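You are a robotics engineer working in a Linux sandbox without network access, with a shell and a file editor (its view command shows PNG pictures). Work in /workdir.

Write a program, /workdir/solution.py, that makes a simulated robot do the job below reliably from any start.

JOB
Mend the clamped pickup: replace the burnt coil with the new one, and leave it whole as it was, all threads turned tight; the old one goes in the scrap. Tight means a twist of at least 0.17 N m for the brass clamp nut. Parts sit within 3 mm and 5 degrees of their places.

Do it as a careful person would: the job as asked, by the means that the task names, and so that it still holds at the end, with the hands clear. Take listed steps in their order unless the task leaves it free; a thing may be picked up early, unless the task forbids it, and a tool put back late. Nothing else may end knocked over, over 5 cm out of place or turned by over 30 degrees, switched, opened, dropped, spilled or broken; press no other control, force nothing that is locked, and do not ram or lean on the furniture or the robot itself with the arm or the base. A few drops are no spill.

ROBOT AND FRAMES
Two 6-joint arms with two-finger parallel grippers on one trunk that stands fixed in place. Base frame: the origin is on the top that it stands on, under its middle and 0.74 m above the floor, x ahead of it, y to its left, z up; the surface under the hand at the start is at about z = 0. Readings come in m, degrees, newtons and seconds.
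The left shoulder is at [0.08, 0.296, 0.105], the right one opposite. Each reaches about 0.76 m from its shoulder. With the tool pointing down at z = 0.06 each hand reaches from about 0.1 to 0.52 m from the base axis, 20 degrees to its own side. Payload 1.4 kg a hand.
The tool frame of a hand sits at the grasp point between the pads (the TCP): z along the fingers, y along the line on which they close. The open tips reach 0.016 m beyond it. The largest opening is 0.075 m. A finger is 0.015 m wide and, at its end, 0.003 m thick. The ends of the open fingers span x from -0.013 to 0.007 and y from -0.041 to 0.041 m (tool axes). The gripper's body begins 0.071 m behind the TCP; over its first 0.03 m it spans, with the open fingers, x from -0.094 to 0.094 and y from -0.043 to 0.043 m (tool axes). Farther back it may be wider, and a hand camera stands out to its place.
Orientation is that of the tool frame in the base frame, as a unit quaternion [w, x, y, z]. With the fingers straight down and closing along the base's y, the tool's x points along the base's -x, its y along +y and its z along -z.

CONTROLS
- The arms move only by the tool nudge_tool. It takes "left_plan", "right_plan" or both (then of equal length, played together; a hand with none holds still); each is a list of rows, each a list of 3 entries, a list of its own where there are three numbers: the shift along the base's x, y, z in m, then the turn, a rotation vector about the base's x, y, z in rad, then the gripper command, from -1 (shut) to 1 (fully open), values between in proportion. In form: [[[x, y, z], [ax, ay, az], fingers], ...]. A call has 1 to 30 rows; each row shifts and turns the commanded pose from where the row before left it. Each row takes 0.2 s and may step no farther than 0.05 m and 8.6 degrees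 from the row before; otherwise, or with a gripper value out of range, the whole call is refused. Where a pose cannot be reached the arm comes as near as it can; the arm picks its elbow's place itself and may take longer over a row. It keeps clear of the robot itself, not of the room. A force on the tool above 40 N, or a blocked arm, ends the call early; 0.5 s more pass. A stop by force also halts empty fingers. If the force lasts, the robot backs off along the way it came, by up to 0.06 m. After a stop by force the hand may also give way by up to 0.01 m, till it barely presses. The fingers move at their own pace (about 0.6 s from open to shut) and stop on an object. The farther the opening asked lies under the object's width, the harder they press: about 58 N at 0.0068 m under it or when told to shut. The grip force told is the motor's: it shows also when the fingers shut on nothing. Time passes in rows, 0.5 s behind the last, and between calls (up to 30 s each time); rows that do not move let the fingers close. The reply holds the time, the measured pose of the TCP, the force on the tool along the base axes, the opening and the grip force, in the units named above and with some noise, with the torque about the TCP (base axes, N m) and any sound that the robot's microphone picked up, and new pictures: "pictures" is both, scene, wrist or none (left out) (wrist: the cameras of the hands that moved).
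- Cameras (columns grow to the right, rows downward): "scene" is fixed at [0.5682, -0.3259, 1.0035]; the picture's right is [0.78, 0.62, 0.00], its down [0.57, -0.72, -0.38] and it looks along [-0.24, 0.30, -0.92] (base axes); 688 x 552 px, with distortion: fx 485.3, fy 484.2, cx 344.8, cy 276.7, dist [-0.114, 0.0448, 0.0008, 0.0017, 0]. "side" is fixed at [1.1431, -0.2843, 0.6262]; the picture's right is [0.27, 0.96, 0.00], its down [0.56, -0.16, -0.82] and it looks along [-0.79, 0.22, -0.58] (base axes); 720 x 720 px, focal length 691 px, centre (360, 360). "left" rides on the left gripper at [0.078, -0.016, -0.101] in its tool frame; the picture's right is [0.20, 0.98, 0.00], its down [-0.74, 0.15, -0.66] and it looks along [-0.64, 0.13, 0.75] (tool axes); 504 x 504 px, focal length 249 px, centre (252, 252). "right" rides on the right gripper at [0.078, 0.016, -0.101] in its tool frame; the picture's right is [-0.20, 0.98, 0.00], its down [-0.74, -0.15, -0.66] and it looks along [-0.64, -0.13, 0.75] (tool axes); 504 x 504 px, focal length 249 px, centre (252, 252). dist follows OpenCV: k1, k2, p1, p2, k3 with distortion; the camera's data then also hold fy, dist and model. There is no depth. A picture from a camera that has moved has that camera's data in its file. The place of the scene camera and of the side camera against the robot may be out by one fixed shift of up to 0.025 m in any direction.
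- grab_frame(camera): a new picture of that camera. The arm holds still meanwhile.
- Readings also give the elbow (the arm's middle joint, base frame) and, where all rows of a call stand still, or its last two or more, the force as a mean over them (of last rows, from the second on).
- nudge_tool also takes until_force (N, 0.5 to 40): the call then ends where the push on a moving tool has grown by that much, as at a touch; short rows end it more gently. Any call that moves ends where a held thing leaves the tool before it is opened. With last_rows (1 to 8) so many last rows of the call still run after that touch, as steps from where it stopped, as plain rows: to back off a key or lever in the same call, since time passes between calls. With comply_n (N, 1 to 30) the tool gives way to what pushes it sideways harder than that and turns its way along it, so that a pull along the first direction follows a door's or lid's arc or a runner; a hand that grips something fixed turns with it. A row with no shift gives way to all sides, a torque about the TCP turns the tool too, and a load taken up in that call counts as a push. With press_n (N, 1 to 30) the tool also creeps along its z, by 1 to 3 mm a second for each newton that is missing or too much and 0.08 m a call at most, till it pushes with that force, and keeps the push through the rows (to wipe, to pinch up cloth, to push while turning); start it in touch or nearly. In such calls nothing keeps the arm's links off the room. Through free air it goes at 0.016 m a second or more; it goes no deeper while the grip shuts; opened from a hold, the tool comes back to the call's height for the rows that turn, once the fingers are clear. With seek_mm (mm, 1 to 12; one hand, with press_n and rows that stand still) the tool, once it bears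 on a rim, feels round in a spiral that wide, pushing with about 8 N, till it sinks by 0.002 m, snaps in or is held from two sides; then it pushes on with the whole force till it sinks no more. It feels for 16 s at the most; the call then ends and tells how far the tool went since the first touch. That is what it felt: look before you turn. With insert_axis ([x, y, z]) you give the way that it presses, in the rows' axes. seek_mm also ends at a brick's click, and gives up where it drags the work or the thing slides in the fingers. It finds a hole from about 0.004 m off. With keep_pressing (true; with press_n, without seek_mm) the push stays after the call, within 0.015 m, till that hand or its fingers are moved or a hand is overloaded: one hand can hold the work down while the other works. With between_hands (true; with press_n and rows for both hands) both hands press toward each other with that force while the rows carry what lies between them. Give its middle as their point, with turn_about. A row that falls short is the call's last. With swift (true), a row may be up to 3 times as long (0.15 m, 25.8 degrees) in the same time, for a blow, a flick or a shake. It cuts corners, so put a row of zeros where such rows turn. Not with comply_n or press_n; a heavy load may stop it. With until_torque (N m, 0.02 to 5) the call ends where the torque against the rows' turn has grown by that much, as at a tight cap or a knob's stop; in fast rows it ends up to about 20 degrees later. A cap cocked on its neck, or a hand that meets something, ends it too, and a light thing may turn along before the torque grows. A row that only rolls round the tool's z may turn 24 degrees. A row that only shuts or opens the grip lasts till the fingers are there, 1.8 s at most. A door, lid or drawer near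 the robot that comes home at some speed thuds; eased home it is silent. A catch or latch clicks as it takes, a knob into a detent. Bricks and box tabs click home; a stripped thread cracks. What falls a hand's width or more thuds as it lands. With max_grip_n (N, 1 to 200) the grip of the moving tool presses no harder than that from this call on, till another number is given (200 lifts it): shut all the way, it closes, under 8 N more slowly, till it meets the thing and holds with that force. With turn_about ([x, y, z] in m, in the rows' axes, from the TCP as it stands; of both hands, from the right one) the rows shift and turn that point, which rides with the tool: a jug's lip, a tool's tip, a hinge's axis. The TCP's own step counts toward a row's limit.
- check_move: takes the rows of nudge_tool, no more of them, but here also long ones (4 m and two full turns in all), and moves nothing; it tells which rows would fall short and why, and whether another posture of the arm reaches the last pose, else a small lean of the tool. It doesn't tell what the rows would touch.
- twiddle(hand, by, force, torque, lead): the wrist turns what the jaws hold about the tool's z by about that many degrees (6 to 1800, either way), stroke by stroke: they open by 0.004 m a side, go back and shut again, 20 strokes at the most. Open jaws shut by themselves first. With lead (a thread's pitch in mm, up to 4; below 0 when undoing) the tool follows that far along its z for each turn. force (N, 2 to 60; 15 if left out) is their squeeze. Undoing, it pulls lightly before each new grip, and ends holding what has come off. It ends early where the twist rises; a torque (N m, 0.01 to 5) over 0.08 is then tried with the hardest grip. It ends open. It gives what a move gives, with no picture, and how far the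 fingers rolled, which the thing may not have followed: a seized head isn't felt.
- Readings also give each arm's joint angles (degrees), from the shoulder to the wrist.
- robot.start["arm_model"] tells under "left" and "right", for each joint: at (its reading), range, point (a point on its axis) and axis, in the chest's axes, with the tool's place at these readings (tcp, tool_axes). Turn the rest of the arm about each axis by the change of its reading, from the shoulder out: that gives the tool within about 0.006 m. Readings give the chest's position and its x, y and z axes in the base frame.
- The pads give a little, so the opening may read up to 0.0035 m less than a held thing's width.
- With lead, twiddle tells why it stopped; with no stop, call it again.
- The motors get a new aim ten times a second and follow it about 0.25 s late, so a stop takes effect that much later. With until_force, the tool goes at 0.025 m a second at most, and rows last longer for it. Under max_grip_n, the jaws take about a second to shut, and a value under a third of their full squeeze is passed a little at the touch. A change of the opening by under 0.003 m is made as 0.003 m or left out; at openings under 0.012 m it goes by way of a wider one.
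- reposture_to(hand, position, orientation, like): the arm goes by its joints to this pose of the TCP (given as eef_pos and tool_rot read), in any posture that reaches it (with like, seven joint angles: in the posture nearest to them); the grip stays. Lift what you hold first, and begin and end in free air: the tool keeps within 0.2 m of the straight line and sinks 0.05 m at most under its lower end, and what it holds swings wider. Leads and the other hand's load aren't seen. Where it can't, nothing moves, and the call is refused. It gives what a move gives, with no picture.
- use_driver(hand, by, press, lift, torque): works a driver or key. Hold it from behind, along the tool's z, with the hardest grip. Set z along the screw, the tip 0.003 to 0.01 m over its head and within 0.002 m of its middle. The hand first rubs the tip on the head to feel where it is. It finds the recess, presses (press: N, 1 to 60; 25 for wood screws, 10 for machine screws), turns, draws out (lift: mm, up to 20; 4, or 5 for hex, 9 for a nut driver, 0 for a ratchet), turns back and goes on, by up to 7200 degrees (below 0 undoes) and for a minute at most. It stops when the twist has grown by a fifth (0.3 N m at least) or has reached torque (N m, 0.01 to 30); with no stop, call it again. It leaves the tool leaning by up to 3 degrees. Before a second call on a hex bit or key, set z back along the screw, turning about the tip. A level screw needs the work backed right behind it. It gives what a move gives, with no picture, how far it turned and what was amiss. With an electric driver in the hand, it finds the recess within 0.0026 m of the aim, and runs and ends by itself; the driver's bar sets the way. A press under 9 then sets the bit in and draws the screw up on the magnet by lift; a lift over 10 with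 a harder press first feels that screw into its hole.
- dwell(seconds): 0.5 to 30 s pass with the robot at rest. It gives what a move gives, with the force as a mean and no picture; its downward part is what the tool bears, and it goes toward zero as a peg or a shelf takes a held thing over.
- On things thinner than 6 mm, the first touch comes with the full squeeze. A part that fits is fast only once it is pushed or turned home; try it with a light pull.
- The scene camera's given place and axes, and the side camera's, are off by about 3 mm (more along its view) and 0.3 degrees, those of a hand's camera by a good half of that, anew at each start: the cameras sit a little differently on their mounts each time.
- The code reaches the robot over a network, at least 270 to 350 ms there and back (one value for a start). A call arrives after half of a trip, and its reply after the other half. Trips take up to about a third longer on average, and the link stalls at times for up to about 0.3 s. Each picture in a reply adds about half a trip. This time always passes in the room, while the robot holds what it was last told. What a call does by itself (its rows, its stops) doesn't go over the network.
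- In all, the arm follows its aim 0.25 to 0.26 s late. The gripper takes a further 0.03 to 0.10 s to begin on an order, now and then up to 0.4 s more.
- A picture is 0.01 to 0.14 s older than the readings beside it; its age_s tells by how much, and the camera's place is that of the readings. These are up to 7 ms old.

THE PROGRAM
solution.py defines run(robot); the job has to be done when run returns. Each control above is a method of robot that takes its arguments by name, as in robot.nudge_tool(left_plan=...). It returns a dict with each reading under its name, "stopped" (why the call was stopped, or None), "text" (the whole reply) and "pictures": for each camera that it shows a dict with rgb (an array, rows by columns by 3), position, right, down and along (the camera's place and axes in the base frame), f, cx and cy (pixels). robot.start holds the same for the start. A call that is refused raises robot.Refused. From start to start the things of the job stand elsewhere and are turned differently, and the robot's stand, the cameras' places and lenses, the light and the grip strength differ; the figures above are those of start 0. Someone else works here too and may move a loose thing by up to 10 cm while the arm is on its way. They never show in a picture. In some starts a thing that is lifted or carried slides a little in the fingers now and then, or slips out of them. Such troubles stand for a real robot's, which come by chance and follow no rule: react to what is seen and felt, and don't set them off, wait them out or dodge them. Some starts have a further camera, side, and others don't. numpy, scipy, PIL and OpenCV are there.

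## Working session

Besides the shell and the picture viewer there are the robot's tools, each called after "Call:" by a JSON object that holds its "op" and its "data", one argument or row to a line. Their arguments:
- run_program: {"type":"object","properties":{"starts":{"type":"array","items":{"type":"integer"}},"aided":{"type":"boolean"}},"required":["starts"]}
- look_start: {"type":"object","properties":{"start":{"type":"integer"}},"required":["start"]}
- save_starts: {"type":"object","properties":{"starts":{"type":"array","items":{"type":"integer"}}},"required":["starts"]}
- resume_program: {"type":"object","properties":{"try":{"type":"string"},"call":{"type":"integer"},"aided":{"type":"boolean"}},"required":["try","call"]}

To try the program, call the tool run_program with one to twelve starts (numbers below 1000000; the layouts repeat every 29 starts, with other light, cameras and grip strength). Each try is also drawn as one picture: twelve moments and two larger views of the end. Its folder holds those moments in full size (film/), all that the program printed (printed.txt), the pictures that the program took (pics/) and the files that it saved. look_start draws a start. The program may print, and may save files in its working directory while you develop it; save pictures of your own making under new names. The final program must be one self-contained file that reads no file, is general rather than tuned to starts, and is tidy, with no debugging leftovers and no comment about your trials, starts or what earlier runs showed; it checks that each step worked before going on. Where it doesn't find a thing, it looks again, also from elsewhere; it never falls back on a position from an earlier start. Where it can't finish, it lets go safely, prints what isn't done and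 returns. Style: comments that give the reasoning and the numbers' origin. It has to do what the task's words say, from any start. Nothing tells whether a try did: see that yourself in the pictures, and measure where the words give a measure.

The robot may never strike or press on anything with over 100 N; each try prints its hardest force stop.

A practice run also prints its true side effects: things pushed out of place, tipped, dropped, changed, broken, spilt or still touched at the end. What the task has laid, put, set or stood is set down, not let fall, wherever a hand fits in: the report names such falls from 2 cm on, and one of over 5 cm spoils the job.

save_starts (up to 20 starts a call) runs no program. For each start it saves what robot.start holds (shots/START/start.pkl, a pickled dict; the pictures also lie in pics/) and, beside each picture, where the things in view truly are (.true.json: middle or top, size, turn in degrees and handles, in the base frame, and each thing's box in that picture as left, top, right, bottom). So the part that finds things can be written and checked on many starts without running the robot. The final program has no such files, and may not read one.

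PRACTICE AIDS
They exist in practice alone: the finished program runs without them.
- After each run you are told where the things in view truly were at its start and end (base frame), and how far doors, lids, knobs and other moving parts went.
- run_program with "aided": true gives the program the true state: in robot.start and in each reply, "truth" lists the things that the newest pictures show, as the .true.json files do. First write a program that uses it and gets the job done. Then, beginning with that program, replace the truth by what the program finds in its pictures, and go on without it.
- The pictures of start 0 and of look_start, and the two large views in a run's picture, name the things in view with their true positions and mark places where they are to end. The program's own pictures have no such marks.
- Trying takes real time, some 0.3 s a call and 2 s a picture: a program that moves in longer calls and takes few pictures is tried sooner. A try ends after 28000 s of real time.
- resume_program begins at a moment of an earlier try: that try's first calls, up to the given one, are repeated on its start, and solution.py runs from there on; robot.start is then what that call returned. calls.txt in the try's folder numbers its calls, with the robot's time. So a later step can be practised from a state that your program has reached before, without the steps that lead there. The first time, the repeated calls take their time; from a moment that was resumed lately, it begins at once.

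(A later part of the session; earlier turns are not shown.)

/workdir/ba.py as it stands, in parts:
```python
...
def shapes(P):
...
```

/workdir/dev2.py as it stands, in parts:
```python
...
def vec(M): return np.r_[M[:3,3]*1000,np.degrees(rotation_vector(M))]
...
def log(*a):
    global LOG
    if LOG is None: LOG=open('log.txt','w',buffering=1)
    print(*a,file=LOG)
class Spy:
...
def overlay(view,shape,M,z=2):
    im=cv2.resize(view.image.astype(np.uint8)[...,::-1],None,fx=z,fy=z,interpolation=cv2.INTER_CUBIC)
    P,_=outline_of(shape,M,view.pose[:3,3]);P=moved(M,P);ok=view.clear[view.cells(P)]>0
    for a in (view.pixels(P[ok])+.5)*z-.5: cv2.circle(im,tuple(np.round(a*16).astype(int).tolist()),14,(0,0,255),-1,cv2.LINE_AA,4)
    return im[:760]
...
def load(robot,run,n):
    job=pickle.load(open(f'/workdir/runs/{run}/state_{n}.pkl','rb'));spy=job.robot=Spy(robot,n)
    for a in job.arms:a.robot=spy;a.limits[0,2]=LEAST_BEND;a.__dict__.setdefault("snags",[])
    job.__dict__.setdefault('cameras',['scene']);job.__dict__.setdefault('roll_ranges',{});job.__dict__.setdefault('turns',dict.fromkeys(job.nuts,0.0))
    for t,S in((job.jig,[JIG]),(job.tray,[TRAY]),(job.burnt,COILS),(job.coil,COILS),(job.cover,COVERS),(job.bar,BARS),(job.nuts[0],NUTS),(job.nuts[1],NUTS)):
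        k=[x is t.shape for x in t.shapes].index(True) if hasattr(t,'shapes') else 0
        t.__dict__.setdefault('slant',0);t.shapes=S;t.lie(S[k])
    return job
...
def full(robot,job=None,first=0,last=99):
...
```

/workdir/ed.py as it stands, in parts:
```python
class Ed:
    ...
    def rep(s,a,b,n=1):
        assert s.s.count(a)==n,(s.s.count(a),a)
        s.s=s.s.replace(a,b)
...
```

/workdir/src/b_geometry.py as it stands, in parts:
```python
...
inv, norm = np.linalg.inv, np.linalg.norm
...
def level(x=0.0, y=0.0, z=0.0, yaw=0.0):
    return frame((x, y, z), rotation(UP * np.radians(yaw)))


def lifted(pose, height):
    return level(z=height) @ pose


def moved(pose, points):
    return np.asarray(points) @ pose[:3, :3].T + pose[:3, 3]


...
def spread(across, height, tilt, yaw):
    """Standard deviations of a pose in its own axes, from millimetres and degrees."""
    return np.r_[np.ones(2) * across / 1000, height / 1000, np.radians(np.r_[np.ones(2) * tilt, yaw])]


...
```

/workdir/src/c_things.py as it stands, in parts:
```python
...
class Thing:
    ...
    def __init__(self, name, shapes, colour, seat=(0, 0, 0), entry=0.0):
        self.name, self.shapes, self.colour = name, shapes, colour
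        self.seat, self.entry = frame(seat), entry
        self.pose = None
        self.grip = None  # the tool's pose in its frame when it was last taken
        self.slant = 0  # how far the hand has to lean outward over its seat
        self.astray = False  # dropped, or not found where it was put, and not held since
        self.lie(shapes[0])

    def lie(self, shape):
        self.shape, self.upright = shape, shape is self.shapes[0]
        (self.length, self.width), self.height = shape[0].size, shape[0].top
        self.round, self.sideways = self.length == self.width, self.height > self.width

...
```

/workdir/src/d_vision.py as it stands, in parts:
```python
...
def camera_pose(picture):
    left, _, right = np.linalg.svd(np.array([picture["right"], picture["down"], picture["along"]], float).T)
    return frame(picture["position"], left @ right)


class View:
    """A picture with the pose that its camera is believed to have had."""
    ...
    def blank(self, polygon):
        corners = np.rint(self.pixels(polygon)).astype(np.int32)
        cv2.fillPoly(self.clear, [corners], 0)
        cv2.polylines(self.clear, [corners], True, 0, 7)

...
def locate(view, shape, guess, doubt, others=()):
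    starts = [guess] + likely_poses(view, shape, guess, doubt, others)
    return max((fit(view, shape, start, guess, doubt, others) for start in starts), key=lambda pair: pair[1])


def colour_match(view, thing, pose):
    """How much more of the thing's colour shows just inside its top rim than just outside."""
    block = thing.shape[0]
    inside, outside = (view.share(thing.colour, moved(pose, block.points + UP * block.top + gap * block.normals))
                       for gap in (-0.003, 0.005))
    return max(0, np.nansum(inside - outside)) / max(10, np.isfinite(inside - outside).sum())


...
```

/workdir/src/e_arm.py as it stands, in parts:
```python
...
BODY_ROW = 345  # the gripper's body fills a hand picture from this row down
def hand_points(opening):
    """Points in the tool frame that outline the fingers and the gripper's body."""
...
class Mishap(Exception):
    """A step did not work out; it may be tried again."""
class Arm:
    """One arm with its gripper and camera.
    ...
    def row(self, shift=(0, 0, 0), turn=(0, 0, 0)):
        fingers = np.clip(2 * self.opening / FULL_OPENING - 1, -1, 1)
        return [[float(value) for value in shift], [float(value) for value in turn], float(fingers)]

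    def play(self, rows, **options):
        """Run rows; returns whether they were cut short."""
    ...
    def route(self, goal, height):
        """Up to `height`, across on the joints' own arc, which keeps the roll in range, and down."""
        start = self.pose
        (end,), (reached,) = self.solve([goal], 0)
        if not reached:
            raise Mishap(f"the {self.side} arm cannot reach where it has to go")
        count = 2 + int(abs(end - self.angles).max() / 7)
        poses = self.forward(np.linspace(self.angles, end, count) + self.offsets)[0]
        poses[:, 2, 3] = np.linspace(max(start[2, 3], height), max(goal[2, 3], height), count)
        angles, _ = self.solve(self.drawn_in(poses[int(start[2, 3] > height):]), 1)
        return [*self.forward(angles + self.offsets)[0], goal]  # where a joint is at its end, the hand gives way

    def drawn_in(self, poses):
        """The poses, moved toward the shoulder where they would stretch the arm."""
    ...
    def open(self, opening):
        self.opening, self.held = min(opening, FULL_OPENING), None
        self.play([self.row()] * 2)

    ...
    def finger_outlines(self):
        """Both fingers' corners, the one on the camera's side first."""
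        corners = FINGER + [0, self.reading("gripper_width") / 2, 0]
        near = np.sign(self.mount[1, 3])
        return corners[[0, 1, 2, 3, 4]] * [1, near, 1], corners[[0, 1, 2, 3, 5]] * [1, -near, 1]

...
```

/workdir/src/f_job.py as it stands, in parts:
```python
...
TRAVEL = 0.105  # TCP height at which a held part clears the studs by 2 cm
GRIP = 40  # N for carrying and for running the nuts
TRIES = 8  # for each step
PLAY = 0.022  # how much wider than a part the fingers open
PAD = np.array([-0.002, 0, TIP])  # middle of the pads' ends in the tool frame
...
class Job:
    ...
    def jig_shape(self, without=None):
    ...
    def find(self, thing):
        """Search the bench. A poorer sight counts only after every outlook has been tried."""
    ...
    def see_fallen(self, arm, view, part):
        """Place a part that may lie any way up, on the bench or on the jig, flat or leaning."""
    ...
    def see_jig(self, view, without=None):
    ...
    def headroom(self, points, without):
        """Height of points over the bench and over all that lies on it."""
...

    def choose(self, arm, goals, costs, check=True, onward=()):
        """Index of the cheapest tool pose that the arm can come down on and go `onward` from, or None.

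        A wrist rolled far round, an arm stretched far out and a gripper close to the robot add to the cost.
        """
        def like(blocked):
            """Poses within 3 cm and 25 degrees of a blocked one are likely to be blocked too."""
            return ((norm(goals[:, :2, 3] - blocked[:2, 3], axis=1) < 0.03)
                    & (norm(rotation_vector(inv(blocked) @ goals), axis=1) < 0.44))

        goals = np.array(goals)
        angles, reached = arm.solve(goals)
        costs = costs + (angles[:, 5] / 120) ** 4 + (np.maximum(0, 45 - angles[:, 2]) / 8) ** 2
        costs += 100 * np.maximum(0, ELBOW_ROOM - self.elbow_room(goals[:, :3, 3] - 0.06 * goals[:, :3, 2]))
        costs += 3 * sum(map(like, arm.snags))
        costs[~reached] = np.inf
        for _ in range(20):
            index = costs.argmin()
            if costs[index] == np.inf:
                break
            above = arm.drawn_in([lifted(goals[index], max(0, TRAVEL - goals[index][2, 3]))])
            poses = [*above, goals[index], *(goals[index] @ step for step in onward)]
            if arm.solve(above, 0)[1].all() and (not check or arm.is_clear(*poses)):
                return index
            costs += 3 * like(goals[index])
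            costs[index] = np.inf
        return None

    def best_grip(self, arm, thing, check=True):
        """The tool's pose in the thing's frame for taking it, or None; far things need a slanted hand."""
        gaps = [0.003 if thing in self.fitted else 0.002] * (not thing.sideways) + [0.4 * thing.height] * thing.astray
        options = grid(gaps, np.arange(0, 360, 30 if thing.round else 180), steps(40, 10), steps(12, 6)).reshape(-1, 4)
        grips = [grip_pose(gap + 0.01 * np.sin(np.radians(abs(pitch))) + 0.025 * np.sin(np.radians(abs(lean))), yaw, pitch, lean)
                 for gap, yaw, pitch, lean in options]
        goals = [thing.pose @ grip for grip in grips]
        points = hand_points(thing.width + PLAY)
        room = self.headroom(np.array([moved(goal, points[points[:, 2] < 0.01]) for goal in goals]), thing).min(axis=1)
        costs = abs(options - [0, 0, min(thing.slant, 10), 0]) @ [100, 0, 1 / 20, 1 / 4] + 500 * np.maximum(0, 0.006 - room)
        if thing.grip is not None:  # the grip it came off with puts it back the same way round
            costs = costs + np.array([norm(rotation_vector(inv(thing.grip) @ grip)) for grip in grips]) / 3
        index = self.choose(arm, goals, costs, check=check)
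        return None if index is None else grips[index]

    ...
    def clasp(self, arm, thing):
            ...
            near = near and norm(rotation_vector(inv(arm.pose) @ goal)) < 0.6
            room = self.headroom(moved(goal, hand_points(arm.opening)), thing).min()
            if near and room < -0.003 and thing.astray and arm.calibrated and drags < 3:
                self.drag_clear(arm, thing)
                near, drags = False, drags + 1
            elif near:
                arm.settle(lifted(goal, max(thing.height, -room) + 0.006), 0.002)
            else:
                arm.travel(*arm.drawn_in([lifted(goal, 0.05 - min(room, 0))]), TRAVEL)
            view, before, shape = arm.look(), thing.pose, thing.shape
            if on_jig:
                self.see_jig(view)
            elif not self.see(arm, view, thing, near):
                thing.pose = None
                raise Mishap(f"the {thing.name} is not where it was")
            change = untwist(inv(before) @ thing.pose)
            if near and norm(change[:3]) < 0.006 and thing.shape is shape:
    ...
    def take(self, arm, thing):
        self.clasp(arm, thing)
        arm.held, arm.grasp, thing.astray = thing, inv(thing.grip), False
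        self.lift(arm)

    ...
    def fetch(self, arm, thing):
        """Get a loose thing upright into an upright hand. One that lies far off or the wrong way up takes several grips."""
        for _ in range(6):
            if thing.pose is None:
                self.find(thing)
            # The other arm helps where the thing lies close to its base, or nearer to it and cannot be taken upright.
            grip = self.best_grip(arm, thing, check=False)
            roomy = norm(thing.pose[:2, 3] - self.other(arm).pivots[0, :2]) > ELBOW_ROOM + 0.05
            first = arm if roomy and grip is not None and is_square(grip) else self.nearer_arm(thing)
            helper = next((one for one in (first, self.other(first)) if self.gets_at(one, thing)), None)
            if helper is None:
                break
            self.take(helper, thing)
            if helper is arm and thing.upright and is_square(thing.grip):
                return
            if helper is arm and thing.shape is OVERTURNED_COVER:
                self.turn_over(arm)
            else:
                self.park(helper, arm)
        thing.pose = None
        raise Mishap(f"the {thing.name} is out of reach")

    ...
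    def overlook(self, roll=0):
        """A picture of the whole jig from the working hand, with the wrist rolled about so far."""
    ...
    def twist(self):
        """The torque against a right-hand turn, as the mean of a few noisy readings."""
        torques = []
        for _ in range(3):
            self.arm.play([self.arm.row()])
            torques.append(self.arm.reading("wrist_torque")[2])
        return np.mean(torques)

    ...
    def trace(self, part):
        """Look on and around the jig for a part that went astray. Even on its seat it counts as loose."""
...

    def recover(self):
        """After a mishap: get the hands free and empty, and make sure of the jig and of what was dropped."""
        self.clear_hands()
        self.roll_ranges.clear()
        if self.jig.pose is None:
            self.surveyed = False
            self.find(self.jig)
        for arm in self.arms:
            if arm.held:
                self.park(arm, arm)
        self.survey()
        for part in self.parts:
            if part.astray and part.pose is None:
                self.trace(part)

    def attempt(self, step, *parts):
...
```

```bash
cd /workdir && cat > rep241.py <<'EOF'
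import sys,json;sys.path.insert(0,'/workdir')
from dev2 import *
class R: pass
r=R(); r.start=pickle.load(open('shots/241/start.pkl','rb'));r.n=0
Job.note=lambda *a:None
job=Job(r); arm=job.arm=job.arms[0]
d='runs/051_start241/pics/436_left'
pic=json.load(open(d+'.json'));pic['rgb']=cv2.imread(d+'.png')[...,::-1]
view=View(pic,camera_pose(pic))
job.fitted={}
truth=level(0.203,0.214,0,-88.5)
pose,match=locate(view,job.jig_shape(),truth,spread(12,6,3,5));print(match,vec(pose))
view=View(pic,truth@inv(pose)@view.pose)
arm.reply=dict(arm.reply);arm.reply['left_gripper_width']=0.0464
tool=view.pose@inv(arm.mount)
view.clear[BODY_ROW:]=0
for corners in arm.finger_outlines():
    roots=[corners[4]+[0.005,0,-0.025],corners[4]*[0,1,0]+[-0.07,0,-0.07],[-0.07,corners[0,1],-0.05]]
    view.blank(moved(tool,np.r_[corners,roots]))
arm.calibrated=True
job.jig.pose=truth
job.burnt.pose=level(0.209,0.018,0.009,-88);job.cover.pose=level(0.285,0.345,0,-43);job.bar.pose=level(0.344,0.195,0,-88)
job.nuts[0].pose=level(0.303,0.27);job.nuts[1].pose=level(0.287,0.193)
part=job.coil;part.astray=True
s0=Job.sighting
def s(self,*a,**k):
    p,m=s0(self,*a,**k);print('  ',a[2].upright,vec(p),round(m,2),'colour',round(colour_match(view,a[2],p),2));return p,m
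Job.sighting=s
rng=np.random.default_rng(int(sys.argv[1]) if len(sys.argv)>1 else 0)
base=view.pose
for k in range(6):
    view.pose=base@twist(rng.normal(0,1,6)*spread(1,1,.3,.3))
    job.see_jig(view)
    part.pose=job.jig.pose@part.seat
    ok=job.see_fallen(arm,view,part);print(ok,part.upright,vec(part.pose))
    if ok: cv2.imwrite('rep241.png',overlay(view,part.shape,part.pose))
EOF
python3 rep241.py
```

```text
0.8815566835871405 [199.8 210.2   2.8  -1.1  -0.3 -88.1]
   True [203.  213.6  -0.4  -0.   -0.  -88.7] 0.88 colour 0.98
   True [196.1 217.4  28.7   4.4  -7.3 -89. ] 0 colour 0.0
   False [204.2 217.1  28.4   4.8  -8.1 -89.3] 0 colour 0.0
   True [327.  171.3  16.6 -34.2  32.6 -86.1] 0 colour 0.0
   True [286.  347.6   6.3  19.4  -5.  -41.3] 0.53 colour 0.0
   True [201.  277.2  18.2  15.4   1.8   1.2] 0 colour 0.0
   True [180.5 194.4  20.1  -2.4   1.8 -88.8] 0 colour 0.0
   True [182.6 243.1  42.6  26.9 -26.5 -85.8] 0 colour 0.0
   True [181.2 189.3  34.4  18.6 -22.4 -87.3] 0 colour 0.0
   True [247.2 314.   56.   -2.4   4.5 -40.1] 0.36 colour 0.0
   True [173.3 241.1  54.6  -1.3  -2.3 -89.2] 0 colour 0.0
   False [213.8 103.9  -3.   21.    2.9   1. ] 0.46 colour 0.36
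   False [159.6  91.4  -5.3  -5.3   1.7   2.8] 0 colour 0.0
   False [193.7 144.8  43.3  41.1   3.8  -0.6] 0 colour 0.0
   False [171.4 204.2  39.3   6.  -12.2 -88.7] 0 colour 0.0
   False [178.8 152.1  58.3  41.2   3.6  -0.1] 0.67 colour 0.59
   False [167.4 237.6  55.    9.1  -9.  -88.4] 0 colour 0.0
False False [203.1 213.6  24.6  -0.   -0.  -88.7]
   True [205.  214.5   0.2  -0.    0.  -88.6] 0.8 colour 0.98
   True [198.7 218.3  27.4  11.  -13.4 -88.2] 0 colour 0.0
   False [205.9 217.8  30.4   5.1  -8.3 -89.2] 0 colour 0.0
   True [337.8 167.8  11.7 -34.2  32.4 -85.8] 0 colour 0.0
   True [286.4 343.8  21.2 -38.3  23.4 -22. ] 0 colour 0.0
   True [198.7 277.7  19.5  14.5  15.3   3. ] 0 colour 0.0
   True [182.6 180.5  21.3   0.7   4.5 -87.7] 0 colour 0.0
   True [174.6 236.1  37.5 -10.1   9.8 -88.2] 0 colour 0.0
   True [251.3 317.4  54.2  -0.8   4.4 -39.3] 0.36 colour 0.0
   True [176.5 241.5  53.2   3.1  -3.9 -88.6] 0 colour 0.0
   False [185.4  95.8   2.4  -4.2   2.3   1.6] 0 colour 0.22
   False [233.2 104.1 -10.6  36.6   2.5   1.2] 0 colour 0.0
   False [176.7 127.5  27.3  36.4   7.6   1.2] 0.25 colour 0.12
   False [201.5 170.2  42.   26.8   4.1  -0.8] 0 colour 0.0
   False [177.5 145.6  47.5  40.9   3.2   0.1] 0 colour 0.0
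   False [170.  206.4  55.    9.4  -9.3 -88.2] 0 colour 0.0
False True [205.  214.5  25.2  -0.    0.  -88.6]
   True [202.2 211.3   0.1  -0.   -0.  -88.5] 0.86 colour 0.98
   True [195.9 215.3  27.1  11.3 -12.8 -88.1] 0 colour 0.0
   False [203.1 214.8  29.8   5.   -8.2 -89.1] 0 colour 0.0
   True [326.3 166.7  18.7 -34.3  32.2 -86.3] 0 colour 0.0
   True [285.5 345.8   6.9  19.8  -5.9 -41.3] 0.53 colour 0.0
   True [197.2 272.1  20.5   4.6   9.4   3.4] 0 colour 0.0
   True [179.8 176.8  21.2  -0.6   3.6 -88. ] 0 colour 0.0
   True [175.5 236.5  35.    1.3   4.8 -87.6] 0 colour 0.0
   True [249.2 313.5  53.7  -1.    4.4 -39.3] 0.36 colour 0.0
   True [171.9 238.2  55.2  -3.9  -3.9 -89.5] 0 colour 0.0
   False [217.4 101.8  -9.3  36.6   2.7   1. ] 0 colour 0.0
   False [167.1  97.3 -10.9  36.1   3.2   0.5] 0 colour 0.0
   False [174.1 188.   24.1  10.9  -7.4 -87.9] 0 colour 0.0
   False [173.  124.5  27.5  36.1   7.7   0.7] 0.24 colour 0.13
   False [210.5 128.1  25.3  39.4   2.6   1.4] 0 colour 0.0
   False [166.3 235.9  55.4   9.3  -9.1 -88.2] 0 colour 0.0
   False [191.7 166.2  76.3  43.4   3.3   0.3] 0 colour 0.0
False True [202.2 211.3  25.1  -0.   -0.  -88.5]
   True [202.3 214.    0.2  -0.    0.1 -88.7] 0.9 colour 0.98
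   True [195.3 215.5  30.2   8.4 -14.9 -88.6] 0 colour 0.0
   False [203.4 217.6  29.2   4.6  -7.7 -89.4] 0 colour 0.0
   True [326.2 171.5  16.6 -34.4  32.9 -85.9] 0 colour 0.0
   True [285.6 348.3   6.3  19.7  -4.9 -41.5] 0.52 colour 0.0
   True [199.3 274.1  20.4   0.4   1.7   1.3] 0 colour 0.0
   True [179.6 194.8  21.   -2.8   2.1 -88.8] 0 colour 0.0
   True [185.1 236.4  30.5  30.8 -29.9 -85. ] 0 colour 0.0
   True [179.6 188.5  32.9  13.9 -16.3 -88.2] 0 colour 0.0
   True [247.  314.5  56.2  -2.4   4.7 -40.3] 0.36 colour 0.0
   True [168.8 237.4  64.9 -28.7  27.6 -85.7] 0 colour 0.0
   False [217.2 105.  -10.6  37.    3.    1. ] 0 colour 0.0
   False [159.3  94.5   0.7  -4.7   1.    3.3] 0 colour 0.15
   False [180.6 143.7  39.6  53.    3.5   0.1] 0 colour 0.0
   False [221.  129.6  24.4  36.2  -1.5  -0.5] 0.3 colour 0.1
   False [165.7 234.1  54.5   9.4  -7.7 -90.6] 0 colour 0.0
   False [199.5 145.7  44.1  41.2   4.   -0.5] 0 colour 0.0
False True [202.3 214.   25.2  -0.    0.1 -88.7]
   True [203.8 214.4   0.3  -0.    0.  -88.6] 0.89 colour 0.98
   True [196.6 215.8  30.8   9.5 -14.8 -88.4] 0 colour 0.0
   False [204.8 217.9  29.8   5.1  -8.2 -89.2] 0 colour 0.0
   True [327.8 169.6  18.9 -34.1  32.3 -86.3] 0 colour 0.0
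   True [286.3 346.1  18.4 -44.   13.4 -49.6] 0 colour 0.0
   True [198.1 277.3  20.5  14.3  13.3   2.8] 0 colour 0.0
   True [181.2 183.5  22.4  -6.   -2.3 -89.8] 0 colour 0.0
   True [173.9 245.7  35.1 -13.4   5.6 -89.8] 0 colour 0.0
   True [247.1 317.8  55.7  -1.9   3.2 -40.9] 0.35 colour 0.0
   True [175.2 241.6  52.8   2.4  -3.  -88.7] 0 colour 0.0
   False [221.9 104.8 -10.   36.7   2.5   1.1] 0 colour 0.0
   False [169.5 100.6 -11.2  36.2   3.1   0.4] 0 colour 0.0
   False [174.9 127.8  27.   36.6   7.7   0.8] 0.24 colour 0.12
   False [213.5 131.4  25.1  39.6   2.5   1.2] 0 colour 0.0
   False [168.7 211.5  55.2   7.9 -10.7 -88.5] 0 colour 0.0
   False [181.3 237.3  56.   18.1 -15.4 -87.5] 0 colour 0.0
False True [203.8 214.5  25.3  -0.    0.  -88.6]
   True [202.  213.6  -0.1   0.    0.1 -88.6] 0.89 colour 0.98
   True [195.  215.   29.6   8.8 -15.  -88.5] 0 colour 0.0
   False [203.2 217.1  28.7   4.9  -7.8 -89.2] 0 colour 0.0
   True [326.3 171.3  16.5 -34.2  32.7 -86. ] 0 colour 0.0
   True [285.  348.1   6.5  19.9  -5.1 -41.2] 0.52 colour 0.0
   True [196.7 276.5  20.1  14.5  11.1   2.7] 0 colour 0.0
   True [179.5 194.2  20.2  -2.4   1.9 -88.7] 0 colour 0.0
   True [176.8 241.2  46.3   7.2 -10.8 -88.5] 0 colour 0.0
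   True [179.7 187.4  31.5  15.8 -14.8 -87.8] 0 colour 0.0
   True [249.2 315.5  53.1  -0.8   4.9 -39.3] 0.36 colour 0.0
   True [173.4 228.7  50.5  -0.8   1.9 -88.4] 0 colour 0.0
   False [210.8 104.  -11.5  37.    2.9   1.2] 0 colour 0.0
   False [159.4 100.5 -11.4  36.4   3.1   1. ] 0 colour 0.0
   False [174.3 132.3  28.8  40.    3.2   0.9] 0 colour 0.0
   False [223.7 130.2  26.1  35.1  -2.2  -0. ] 0.31 colour 0.22
   False [166.1 238.3  55.6   9.   -8.5 -88.2] 0 colour 0.0
   False [194.9 172.7  54.9  -6.5   1.9   1.6] 0 colour 0.0
False True [202.  213.6  24.9   0.    0.1 -88.6]
```

```bash
cd /workdir && sed -e 's/^Job.sighting=s$//' -e 's/for k in range(6):/arm.is_clear=lambda *a:True\nfor k in range(14):/' rep241.py > rep241b.py && cat >> rep241b.py <<'EOF'
    if ok:
        grip=job.best_grip(arm,part)
        if grip is None: print('   no grip');continue
        goal=part.pose@grip;room=job.headroom(moved(goal,hand_points(part.width+PLAY)),part).min()
        try: arm.route(*arm.drawn_in([lifted(goal,0.05-min(room,0))]),TRAVEL);print('   route ok',room)
        except Mishap as e: print('   ',e,vec(goal),room)
EOF
nproc; for s in 1 2 3 4; do python3 rep241b.py $s > /tmp/r$s.txt & done; wait; grep -hv "^False" /tmp/r[1-4].txt
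```

```text
2
0.8815566835871405 [199.8 210.2   2.8  -1.1  -0.3 -88.1]
True False [198.5 154.9  53.9  41.4   3.    1.7]
    the left arm cannot reach where it has to go [ 194.2  132.9   81.1 -141.     9.7  -33.9] 0.01941531961071391
True False [183.8 152.2  57.5  40.9   4.1  -1. ]
    the left arm cannot reach where it has to go [ 179.7  130.7   85.  -142.4   12.8  -32.5] 0.05681101053999102
0.8815566835871405 [199.8 210.2   2.8  -1.1  -0.3 -88.1]
True False [200.6 151.6  55.1  40.9   3.2   1.1]
    the left arm cannot reach where it has to go [ 193.7  130.2   79.7 -133.2   16.6  -44.1] 0.02187814816425536
0.8815566835871405 [199.8 210.2   2.8  -1.1  -0.3 -88.1]
True False [183.5 154.3  56.9  41.    4.   -0.9]
    the left arm cannot reach where it has to go [ 179.3  132.7   84.4 -142.2   12.7  -32.6] 0.05614342621961066
True False [195.2 153.4  56.   41.4   3.5   0.3]
    the left arm cannot reach where it has to go [ 190.9  131.5   83.2 -141.4   11.4  -33.2] 0.02113207380682773
True False [185.4 155.   57.6  41.4   4.   -0.6]
    the left arm cannot reach where it has to go [ 181.2  133.3   84.9 -141.7   12.4  -32.6] 0.05659488142568664
0.8815566835871405 [199.8 210.2   2.8  -1.1  -0.3 -88.1]
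True False [199.6 153.9  56.5  40.7   3.7   0.5]
    the left arm cannot reach where it has to go [ 192.9  132.7   81.3 -133.7   17.2  -43.6] 0.023051711948673975
```

```bash
cd /workdir && python3 - <<'EOF'
from ed import Ed
with Ed('src/c_things.py') as e:
    e.rep("""        self.astray = False  # dropped, or not found where it was put, and not held since
""","""        self.astray = False  # dropped, or not found where it was put, and not held since
        self.leads = 0  # how often a hand has set out for it since it was last held
""")
with Ed('src/e_arm.py') as e:
    e.rep("""        if not reached:
            raise Mishap(f"the {self.side} arm cannot reach""","""        if not reached:
            self.snags.append(goal)
            raise Mishap(f"the {self.side} arm cannot reach""")
with Ed('src/f_job.py') as e:
    e.rep("TRIES = 8  # for each step\n","TRIES = 10  # for each step\nHOVER = 0.05  # the hand looks at a part from so far over its grip\n")
    e.rep("def choose(self, arm, goals, costs, check=True, onward=()):","def choose(self, arm, goals, costs, check=True, onward=(), hover=0.0):")
    e.rep("lifted(goals[index], max(0, TRAVEL - goals[index][2, 3]))","lifted(goals[index], max(hover, TRAVEL - goals[index][2, 3]))")
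    e.rep("index = self.choose(arm, goals, costs, check=check)","index = self.choose(arm, goals, costs, check=check, hover=HOVER)")
    e.rep("lifted(goal, 0.05 - min(room, 0))","lifted(goal, HOVER - min(room, 0))")
    e.rep("""        arm.held, arm.grasp, thing.astray = thing, inv(thing.grip), False
""","""        arm.held, arm.grasp = thing, inv(thing.grip)
        thing.astray, thing.leads = False, 0
""")
    e.rep("""        for _ in range(6):
            if thing.pose is None:
                self.find(thing)
""","""        for _ in range(6):
            thing.leads += 1
            if thing.pose is None:
                self.find(thing)
""")
    e.rep("""    def recover(self):
""","""    def search(self, part):
        \"\"\"Look afresh for a part that went astray.

        Either search can be fooled, and the same way each time, so they take turns at going first.
        \"\"\"
        part.pose = None
        if part.leads % 2:
            with suppress(Mishap):
                self.find(part)
        if part.pose is None:
            self.trace(part)

    def recover(self):
""")
    e.rep("""            if part.astray and part.pose is None:
                self.trace(part)
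""","""            if part.astray and (part.pose is None or part.leads):
                self.search(part)
""")
with Ed('dev2.py') as e:
    e.rep("t.__dict__.setdefault('slant',0);","t.__dict__.setdefault('slant',0);t.__dict__.setdefault('leads',0);")
EOF
cat stub_inject.py; cat > stub_phantom.py <<'EOF'
import sys;sys.path.insert(0,'/workdir')
from dev2 import *
def run(robot):
    """Practice only: the new coil is let fall once, and the search from over the jig is always fooled."""
    job=Job(Spy(robot));play=Arm.play;done=[]
    def f(arm,rows,**o):
        if arm.held is job.coil and sys._getframe(2).f_code.co_name=='cross' and not done:
            done.append(1);log('DROP');arm.opening=arm.held.width+0.008;play(arm,[arm.row()]*3);arm.opening=0
            return play(arm,[arm.row()]*4)
        return play(arm,rows,**o)
    Arm.play=f;trace=Job.trace
    def fooled(self,part):
        if part is not self.coil: return trace(self,part)
        self.see_jig(self.overlook());part.lie(part.shapes[1])
        part.pose=self.jig.pose@inv(level(0.203,0.214,0,-88.5))@twist(np.r_[0.1985,0.1549,0.0539,np.radians([41.4,3,1.7])]);log('PHANTOM')
    Job.trace=fooled
    full(robot,job)
EOF
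cp stub_phantom.py solution.py
```

```text
import sys;sys.path.insert(0,'/workdir')
from dev2 import *
def run(robot):
    job=Job(Spy(robot));inject(int(os.getcwd().split('start')[-1]),0.8).job=job
    full(robot,job)
```

Call:
{"op": "run_program", "data": {
  "starts": [241,233],
  "aided": true
}}

```text
start 241: the program ran to its end; ended at 1933 s after 1049 calls; force stops 0; side effects: none; picture: runs/053_start241/film.png
truly, at the start (base frame, m): potting jig middle [0.192, 0.206, 0.033], turned -78.0 degrees; magnet plate middle [0.192, 0.206, 0.028], turned -78.0 degrees; new coil middle [0.167, -0.127, 0.016], turned 126.0 degrees; cream pickup cover middle [0.192, 0.206, 0.034], turned -78.0 degrees; blue clamp bar middle [0.192, 0.206, 0.048], turned -78.0 degrees; brass clamp nut middle [0.179, 0.267, 0.059], turned -78.0 degrees; brass clamp nut middle [0.205, 0.146, 0.059], turned -78.0 degrees; scrap top [0.39, -0.318, 0.004], turned -70.0 degrees; scrap tray middle [0.39, -0.318, 0.013], turned -70.0 degrees; pickup leaflet middle [0.57, 0.03, 0.133], turned -79.0 degrees; coil board middle [0.239, -0.05, 0.005], turned -86.0 degrees; blue cloth middle [0.316, 0.593, 0.019], its own corners [[0.266, 0.58, 0.001], [0.328, 0.505, 0.001], [0.335, 0.526, 0.063], [0.356, 0.731, 0.001]], 24% lying open
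truly, at the end (base frame, m): potting jig middle [0.204, 0.213, 0.033], turned -88.0 degrees; magnet plate middle [0.205, 0.213, 0.028], turned -89.0 degrees; cream pickup cover middle [0.206, 0.214, 0.034], turned -88.0 degrees; blue clamp bar middle [0.205, 0.213, 0.047], turned -89.0 degrees; brass clamp nut middle [0.202, 0.275, 0.058], turned -54.0 degrees; brass clamp nut middle [0.205, 0.151, 0.058], turned -31.0 degrees; burnt coil middle [0.393, -0.322, 0.011], turned 115.0 degrees; scrap top [0.39, -0.318, 0.004], turned -70.0 degrees; scrap tray middle [0.39, -0.318, 0.013], turned -70.0 degrees; pickup leaflet middle [0.57, 0.03, 0.133], turned -79.0 degrees; coil board middle [0.239, -0.05, 0.005], turned -86.0 degrees; blue cloth middle [0.316, 0.593, 0.019], its own corners [[0.266, 0.58, 0.001], [0.328, 0.505, 0.001], [0.335, 0.526, 0.063], [0.356, 0.731, 0.001]], 24% lying open
Trying again: the new coil slipped out of the fingers.
Trying again: the new coil is not where it was.
done

start 233: the program ran to its end; ended at 1723 s after 839 calls; force stops 0; side effects: none; picture: runs/053_start233/film.png
truly, at the start (base frame, m): potting jig middle [0.194, 0.048, 0.033], turned -51.0 degrees; magnet plate middle [0.194, 0.048, 0.028], turned -51.0 degrees; new coil middle [0.391, -0.051, 0.013], turned 60.0 degrees; cream pickup cover middle [0.194, 0.048, 0.034], turned -51.0 degrees; blue clamp bar middle [0.194, 0.048, 0.048], turned -51.0 degrees; brass clamp nut middle [0.155, 0.096, 0.059], turned -51.0 degrees; brass clamp nut middle [0.234, 0.0, 0.059], turned -51.0 degrees; scrap top [0.788, 0.058, 0.004], turned 19.0 degrees; pickup leaflet middle [0.367, 0.342, 0.133], turned -1.0 degrees; coil board middle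 [0.53, -0.005, 0.005], turned 0.0 degrees
truly, at the end (base frame, m): potting jig middle [0.194, 0.048, 0.033], turned -51.0 degrees; magnet plate middle [0.195, 0.049, 0.028], turned -51.0 degrees; new coil middle [0.195, 0.05, 0.031], turned -51.0 degrees; cream pickup cover middle [0.195, 0.051, 0.034], turned -51.0 degrees; blue clamp bar middle [0.194, 0.05, 0.047], turned -51.0 degrees; brass clamp nut middle [0.155, 0.097, 0.058], turned -92.0 degrees; brass clamp nut middle [0.233, 0.0, 0.058], turned -103.0 degrees; burnt coil middle [0.783, 0.045, 0.011], turned 70.0 degrees; scrap top [0.788, 0.058, 0.004], turned 19.0 degrees; pickup leaflet middle [0.367, 0.342, 0.133], turned -1.0 degrees; coil board middle [0.53, -0.005, 0.005], turned 0.0 degrees
Trying again: the new coil slipped out of the fingers.
Trying again: the left hand was stopped on its way.
done
```

```bash
cd /workdir && grep -n -A12 PHANTOM runs/053_start233/log.txt | cut -c1-260; cp stub_inject.py solution.py
```

```text
323:PHANTOM
324-[295] f<cross<travel t=699.3 l p=[144.5 111.2 119.3] F=[2.1, -1.5, 0.4] M=[0.04, 0.01, 0.03] w=0.0352 j7=78.3 el=139.8 the left forearm leant on something, up to 129 N hardest press of base, trunk or arm so far: 128 N stops so far: 1 stopped in row 13 (lef
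325-      MISHAP the left hand was stopped on its way
326-[297] f<cross<go_home t=705.1 l p=[232.8 263.1 202.1] F=[-1.5, -0.3, -1.6] M=[0.0, -0.03, 0.03] w=0.0352 j7=0.2 el=107.6 the left forearm leant on something, up to 5 N hardest press of base, trunk or arm so far: 128 N stops so far: 1
327-[298] f<cross<go_home t=708.0 l p=[386.9 221.  133.5] F=[-3.7, 0.4, -0.8] M=[0.02, 0.01, -0.04] w=0.0352 j7=10.9 el=73.1 hardest press of base, trunk or arm so far: 128 N stops so far: 1
328-[299] check right hand would fall short: row 1 (row 1: joint 4 at its end (1 is at the shoulder); short by 0.01 m and 2.0 degrees; another posture of the arm reaches the last pose)
329-[300] check right hand would fall short: row 1 (row 1: joint 4 at its end (1 is at the shoulder); short by 0.01 m and 2.0 degrees; another posture of the arm reaches the last pose)
330-[301] f<cross<travel t=711.9 r p=[ 239.3 -299.5  199.9] F=[0.7, 1.3, 1.8] M=[-0.03, -0.05, -0.02] w=0.052 j7=0.1 el=108.1 hardest press of base, trunk or arm so far: 128 N stops so far: 1
331-[302] f<cross<travel t=715.6 r p=[411.3 -61.2  68.6] F=[-5.6, -3.0, -0.7] M=[-0.02, -0.02, -0.04] w=0.052 j7=-21.1 el=50.0 hardest press of base, trunk or arm so far: 128 N stops so far: 1
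332-   [303] see new coil 1.16 at [403.1 -62.9   9.3] yaw 56.4 tilt 2.0
333-[304] check right hand would fall short: row 1 (row 1: joint 4 at its end (1 is at the shoulder); short by 0.01 m and 0.0 degrees; another posture of the arm reaches the last pose)
334-[305] f<settle<clasp t=719.2 r p=[402.1 -64.   45.3] F=[3.9, 2.5, 0.4] M=[0.02, 0.01, 0.04] w=0.052 j7=-19.8 el=63.1 hardest press of base, trunk or arm so far: 128 N stops so far: 1
335-   [306] see new coil 1.18 at [402.7 -61.2  10.3] yaw 56.7 tilt 1.3
```

Call:
{"op": "run_program", "data": {
  "starts": [241,232,245,248],
  "aided": true
}}

```text
start 241: the program ran to its end; ended at 1938 s after 1044 calls; force stops 0; side effects: none; picture: runs/054_start241/film.png
truly, at the start (base frame, m): potting jig middle [0.192, 0.206, 0.033], turned -78.0 degrees; magnet plate middle [0.192, 0.206, 0.028], turned -78.0 degrees; new coil middle [0.167, -0.127, 0.016], turned 126.0 degrees; cream pickup cover middle [0.192, 0.206, 0.034], turned -78.0 degrees; blue clamp bar middle [0.192, 0.206, 0.048], turned -78.0 degrees; brass clamp nut middle [0.179, 0.267, 0.059], turned -78.0 degrees; brass clamp nut middle [0.205, 0.146, 0.059], turned -78.0 degrees; scrap top [0.39, -0.318, 0.004], turned -70.0 degrees; scrap tray middle [0.39, -0.318, 0.013], turned -70.0 degrees; pickup leaflet middle [0.57, 0.03, 0.133], turned -79.0 degrees; coil board middle [0.239, -0.05, 0.005], turned -86.0 degrees; blue cloth middle [0.316, 0.593, 0.019], its own corners [[0.266, 0.58, 0.001], [0.328, 0.505, 0.001], [0.335, 0.526, 0.063], [0.356, 0.731, 0.001]], 24% lying open
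truly, at the end (base frame, m): potting jig middle [0.205, 0.213, 0.033], turned -90.0 degrees; magnet plate middle [0.206, 0.213, 0.028], turned -90.0 degrees; cream pickup cover middle [0.205, 0.215, 0.034], turned -90.0 degrees; blue clamp bar middle [0.206, 0.213, 0.047], turned -90.0 degrees; brass clamp nut middle [0.205, 0.275, 0.058], turned -107.0 degrees; brass clamp nut middle [0.206, 0.151, 0.058], turned 25.0 degrees; burnt coil middle [0.394, -0.322, 0.011], turned 115.0 degrees; scrap top [0.39, -0.318, 0.004], turned -70.0 degrees; scrap tray middle [0.39, -0.318, 0.013], turned -70.0 degrees; pickup leaflet middle [0.57, 0.03, 0.133], turned -79.0 degrees; coil board middle [0.239, -0.05, 0.005], turned -86.0 degrees; blue cloth middle [0.316, 0.593, 0.019], its own corners [[0.266, 0.58, 0.001], [0.328, 0.505, 0.001], [0.335, 0.526, 0.063], [0.356, 0.731, 0.001]], 24% lying open
Trying again: the new coil slipped out of the fingers.
Trying again: the clamp nut slipped out of the fingers.
done

start 232: the program ran to its end; ended at 1840 s after 966 calls; force stops 0; side effects: none; picture: runs/054_start232/film.png
truly, at the start (base frame, m): potting jig middle [0.134, -0.131, 0.033], turned -43.0 degrees; magnet plate middle [0.134, -0.131, 0.028], turned -43.0 degrees; new coil middle [0.553, -0.064, 0.016], turned 44.0 degrees; cream pickup cover middle [0.134, -0.131, 0.034], turned -43.0 degrees; blue clamp bar middle [0.134, -0.131, 0.048], turned -43.0 degrees; brass clamp nut middle [0.089, -0.089, 0.059], turned -43.0 degrees; brass clamp nut middle [0.18, -0.173, 0.059], turned -43.0 degrees; scrap top [0.713, 0.106, 0.004], turned -20.0 degrees; pickup leaflet middle [0.382, 0.344, 0.133], turned -3.0 degrees; coil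 board middle [0.454, -0.003, 0.005], turned 9.0 degrees; scrap tray middle [0.713, 0.106, 0.013], turned -20.0 degrees
truly, at the end (base frame, m): potting jig middle [0.134, -0.131, 0.033], turned -44.0 degrees; magnet plate middle [0.134, -0.131, 0.028], turned -44.0 degrees; new coil middle [0.134, -0.13, 0.031], turned 136.0 degrees; cream pickup cover middle [0.135, -0.13, 0.034], turned -44.0 degrees; blue clamp bar middle [0.135, -0.131, 0.047], turned -44.0 degrees; brass clamp nut middle [0.09, -0.088, 0.058], turned -102.0 degrees; brass clamp nut middle [0.179, -0.174, 0.058], turned -29.0 degrees; burnt coil middle [0.67, 0.115, 0.011], turned -111.0 degrees; scrap top [0.669, 0.119, 0.004], turned -21.0 degrees; pickup leaflet middle [0.382, 0.344, 0.133], turned -3.0 degrees; coil board middle [0.455, -0.003, 0.005], turned 9.0 degrees; scrap tray middle [0.669, 0.119, 0.013], turned -21.0 degrees
done

start 245: the program ran to its end; ended at 1647 s after 793 calls; force stops 0; side effects: none; picture: runs/054_start245/film.png
truly, at the start (base frame, m): potting jig middle [0.237, 0.123, 0.033], turned -130.0 degrees; magnet plate middle [0.237, 0.123, 0.028], turned -130.0 degrees; new coil middle [0.245, -0.166, 0.016], turned 142.0 degrees; cream pickup cover middle [0.237, 0.123, 0.034], turned -130.0 degrees; blue clamp bar middle [0.237, 0.123, 0.048], turned -130.0 degrees; brass clamp nut middle [0.277, 0.171, 0.059], turned -130.0 degrees; brass clamp nut middle [0.198, 0.076, 0.059], turned -130.0 degrees; scrap top [0.411, -0.396, 0.004], turned -100.0 degrees; scrap tray middle [0.411, -0.396, 0.013], turned -100.0 degrees; coil board middle [0.297, -0.15, 0.005], turned -90.0 degrees; blue cloth middle [0.366, 0.543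, 0.019], its own corners [[0.316, 0.53, 0.001], [0.378, 0.455, 0.001], [0.385, 0.476, 0.063], [0.406, 0.681, 0.001]], 24% lying open; pickup leaflet middle [0.63, 0.064, 0.133], turned -88.0 degrees; grey t-shirt middle [0.115, 0.556, 0.041], its own corners (two of the hem, then the upper outer ends) [[-0.021, 0.6, 0.002], [0.115, 0.574, 0.001], [0.029, 0.479, 0.003], [0.045, 0.635, 0.001]], the middle of its top edge [0.254, 0.547, 0.009], 13% lying open
truly, at the end (base frame, m): potting jig middle [0.236, 0.124, 0.033], turned -130.0 degrees; magnet plate middle [0.237, 0.124, 0.028], turned -130.0 degrees; cream pickup cover middle [0.239, 0.124, 0.034], turned -130.0 degrees; blue clamp bar middle [0.237, 0.124, 0.047], turned -130.0 degrees; brass clamp nut middle [0.276, 0.172, 0.058], turned -130.0 degrees; brass clamp nut middle [0.197, 0.076, 0.058], turned -125.0 degrees; burnt coil middle [0.409, -0.398, 0.011], turned 91.0 degrees; scrap top [0.411, -0.395, 0.004], turned -100.0 degrees; scrap tray middle [0.411, -0.395, 0.013], turned -100.0 degrees; coil board middle [0.297, -0.15, 0.005], turned -90.0 degrees; blue cloth middle [0.366, 0.543, 0.019], its own corners [[0.316, 0.53, 0.001], [0.378, 0.455, 0.001], [0.385, 0.476, 0.063], [0.406, 0.681, 0.001]], 24% lying open; pickup leaflet middle [0.63, 0.064, 0.133], turned -88.0 degrees; grey t-shirt middle [0.115, 0.556, 0.041], its own corners (two of the hem, then the upper outer ends) [[-0.021, 0.6, 0.002], [0.115, 0.574, 0.001], [0.029, 0.479, 0.003], [0.045, 0.635, 0.001]], the middle of its top edge [0.254, 0.547, 0.009], 13% lying open
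done

start 248: the program ran to its end; ended at 1957 s after 1272 calls; force stops 0; side effects: none; picture: runs/054_start248/film.png
truly, at the start (base frame, m): potting jig middle [0.219, 0.247, 0.033], turned -38.0 degrees; magnet plate middle [0.219, 0.247, 0.028], turned -38.0 degrees; new coil middle [0.229, 0.036, 0.016], turned 35.0 degrees; cream pickup cover middle [0.219, 0.247, 0.034], turned -38.0 degrees; blue clamp bar middle [0.219, 0.247, 0.048], turned -38.0 degrees; brass clamp nut middle [0.17, 0.285, 0.059], turned -38.0 degrees; brass clamp nut middle [0.268, 0.208, 0.059], turned -38.0 degrees; scrap top [0.273, -0.234, 0.004], turned -83.0 degrees; pickup leaflet middle [0.563, 0.205, 0.133], turned -84.0 degrees; scrap tray middle [0.273, -0.234, 0.013], turned -83.0 degrees; coil board middle [0.243, 0.0, 0.005], turned -90.0 degrees; blue cloth middle [0.316, 0.693, 0.019], its own corners [[0.266, 0.68, 0.001], [0.328, 0.605, 0.001], [0.335, 0.626, 0.063], [0.356, 0.831, 0.001]], 24% lying open
truly, at the end (base frame, m): potting jig middle [0.221, 0.249, 0.033], turned -40.0 degrees; magnet plate middle [0.221, 0.249, 0.028], turned -40.0 degrees; new coil middle [0.221, 0.249, 0.031], turned -40.0 degrees; cream pickup cover middle [0.221, 0.25, 0.034], turned -40.0 degrees; blue clamp bar middle [0.221, 0.25, 0.047], turned -40.0 degrees; brass clamp nut middle [0.174, 0.289, 0.058], turned 75.0 degrees; brass clamp nut middle [0.268, 0.209, 0.058], turned 15.0 degrees; burnt coil middle [0.282, -0.234, 0.011], turned -88.0 degrees; scrap top [0.273, -0.234, 0.004], turned -83.0 degrees; scrap tray middle [0.273, -0.234, 0.013], turned -83.0 degrees; pickup leaflet middle [0.563, 0.205, 0.133], turned -84.0 degrees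; coil board middle [0.243, 0.0, 0.005], turned -90.0 degrees; blue cloth middle [0.316, 0.693, 0.019], its own corners [[0.266, 0.68, 0.001], [0.328, 0.605, 0.001], [0.335, 0.626, 0.063], [0.356, 0.831, 0.001]], 24% lying open
Trying again: the clamp bar slipped out of the fingers.
Trying again: the left hand was stopped short of its aim.
done
```

```bash
cd /workdir && sed -n 324p runs/053_start233/log.txt; echo; grep -c DROP runs/054_*/log.txt; echo; for f in runs/*/log.txt; do n=$(grep -c "leant on" $f); if [ $n -gt 0 ]; then echo "$f $n $(grep -o "hardest press of base, trunk or arm so far: [0-9]* N" $f | tail -1)"; fi; done; ls runs/*/log.txt | wc -l
```

```text
[295] f<cross<travel t=699.3 l p=[144.5 111.2 119.3] F=[2.1, -1.5, 0.4] M=[0.04, 0.01, 0.03] w=0.0352 j7=78.3 el=139.8 the left forearm leant on something, up to 129 N hardest press of base, trunk or arm so far: 128 N stops so far: 1 stopped in row 13 (left hand): the arm was blocked (forearm on something outside); the commanded pose is now the measured one

runs/054_start232/log.txt:0
runs/054_start241/log.txt:0
runs/054_start245/log.txt:0
runs/054_start248/log.txt:0

runs/046_start204/log.txt 8 hardest press of base, trunk or arm so far: 45 N
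runs/053_start233/log.txt 2 hardest press of base, trunk or arm so far: 128 N
109
```

```bash
cd /workdir && awk '/=== state .* 11 tight/{p=1} p' runs/054_start232/log.txt | cut -c1-230 | tail -50
```

```text
=== state 929 11 tightening the nuts
[931] f<cross<go_home t=1774.8 r p=[ 235.5 -300.5  201.2] F=[0.5, 1.1, -1.9] M=[-0.01, -0.04, 0.0] w=0.0464 j7=-0.6 el=108.0
[932] f<cross<go_home t=1777.6 r p=[ 399.1 -297.7  113.8] F=[-0.1, -0.7, 0.5] M=[0.04, -0.01, 0.01] w=0.0464 j7=0.7 el=77.4
[935] f<cross<travel t=1781.2 l p=[229.9 263.8 198.6] F=[0.4, 0.5, 0.6] M=[0.0, 0.01, 0.02] w=0.0519 j7=0.4 el=108.7
[936] f<cross<travel t=1784.8 l p=[284.8 -43.5  69. ] F=[0.1, -0.6, 1.3] M=[0.04, 0.02, 0.02] w=0.0519 j7=-29.3 el=59.6
   [937] see burnt coil 1.00 at [293.6 -53.8   2.8] yaw 92.6 tilt 2.9
[939] f<settle<clasp t=1787.6 l p=[292.8 -50.6  37.5] F=[2.3, -3.4, -0.3] M=[-0.01, 0.03, -0.04] w=0.0519 j7=-28.5 el=66.6
[940] f<settle<clasp t=1788.8 l p=[293.  -52.3  40. ] F=[-1.1, 0.5, -0.5] M=[0.0, 0.03, 0.0] w=0.0519 j7=-27.7 el=66.0
   [941] see burnt coil 1.01 at [292.8 -54.1   2.2] yaw 93.0 tilt 3.8
[942] f<settle<clasp t=1790.9 l p=[291.7 -49.4  21.1] F=[-0.1, -2.9, 1.6] M=[0.08, -0.03, 0.02] w=0.0519 j7=-27.6 el=71.5
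[943] f<settle<clasp t=1792.2 l p=[291.7 -49.7  20. ] F=[2.6, -4.9, 2.5] M=[0.04, 0.06, 0.0] w=0.0519 j7=-27.6 el=72.1
[944] f<settle<clasp t=1793.4 l p=[292.  -50.9  19.7] F=[-1.5, 2.5, -0.7] M=[0.04, -0.02, 0.01] w=0.0519 j7=-27.9 el=72.0
[945] f<shut<clasp t=1795.7 l p=[293.3 -53.5  20.7] F=[2.2, -3.3, 3.5] M=[0.14, 0.08, -0.02] w=0.0293 j7=-28.0 el=71.8
[946] f<lift<take t=1797.5 l p=[295.3 -56.5  35.1] F=[-1.4, 1.6, -1.7] M=[0.0, -0.03, -0.02] w=0.0293 j7=-28.0 el=68.7
   [947] held burnt coil 0.83 at [295.1 -56.4  16.2] yaw 93.1 tilt 4.8
[949] f<cross<travel t=1804.6 l p=[632.  129.3 103.9] F=[-3.6, 1.8, -0.8] M=[0.01, 0.07, -0.01] w=0.0293 j7=-85.7 el=36.0
   [950] held burnt coil 0.75 at [640.7 128.3  87.2] yaw 73.6 tilt 29.3
   [950] see scrap tray 0.90 at [735.7  88.  -17.2] yaw 160.9 tilt 2.5
[952] f<cross<travel t=1809.5 l p=[721.5  91.   63. ] F=[-7.1, 2.5, -0.9] M=[-0.04, 0.03, -0.02] w=0.0293 j7=-87.0 el=37.9
   [953] held burnt coil 0.72 at [736.9  87.2  48.8] yaw 70.5 tilt 50.0
   [953] see scrap tray 0.81 at [719.6  92.1 -13.5] yaw 160.9 tilt 5.6
[955] f<cross<travel t=1814.5 l p=[691.7 100.7  72.2] F=[-6.9, 2.4, -1.4] M=[0.01, -0.1, 0.03] w=0.0293 j7=-86.7 el=34.1
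   [956] held burnt coil 0.75 at [704.8  97.7  55.8] yaw 70.8 tilt 41.3
   [956] see scrap tray 0.75 at [721.4  93.  -11.4] yaw 160.7 tilt 2.9
[957] f<settle<scrap t=1816.7 l p=[690.9 101.8  54.9] F=[2.9, -1.8, 0.1] M=[0.02, -0.01, 0.02] w=0.0293 j7=-86.9 el=33.4
[958] f<touch_down<scrap t=1819.5 l p=[699.6 100.6  41.4] F=[3.8, -1.1, 5.6] M=[-0.02, 0.14, -0.06] w=0.0293 j7=-87.2 el=40.3
[959] f<touch_down<scrap t=1821.7 l p=[699.2 100.5  39.5] F=[2.7, -1.4, 10.1] M=[0.02, 0.15, 0.0] w=0.0293 j7=-87.2 el=41.5
[960] f<touch_down<scrap t=1823.8 l p=[699.6 101.   37.6] F=[-3.5, 0.7, 9.5] M=[0.05, 0.01, -0.02] w=0.0293 j7=-87.3 el=40.0
[961] f<open<let_go t=1825.2 l p=[704.8  99.   43.4] F=[-2.8, 1.6, 10.7] M=[0.0, 0.1, 0.03] w=0.0515 j7=-87.5 el=39.1
[962] f<let_go<scrap t=1827.5 l p=[656.2 113.1  66.1] F=[-1.5, 1.2, -0.9] M=[0.01, -0.05, -0.02] w=0.0523 j7=-86.3 el=47.9
   [963] see scrap tray 0.70 at [725.1  84.9 -17.6] yaw 158.2 tilt 5.6
      area 0.9473684210526315
      truth potting jig [0.134, -0.131, 0.033] -44.0 0 [0.16, 0.07, 0.066]
=== state 963 12 scrapping the burnt coil
[964] f<clear_hands<withdraw t=1830.8 l p=[656.1 112.3 109.9] F=[-7.8, 2.6, -1.7] M=[0.03, -0.06, -0.01] w=0.0523 j7=-86.2 el=34.7
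[965] f<cross<go_home t=1836.4 l p=[232.7 263.  196.9] F=[1.4, -0.9, 1.8] M=[0.03, -0.02, -0.02] w=0.0523 j7=-0.6 el=109.3
[966] f<cross<go_home t=1839.3 l p=[388.1 218.8 122.6] F=[-4.4, 1.9, -1.8] M=[-0.02, -0.02, 0.0] w=0.0523 j7=12.1 el=76.3
```

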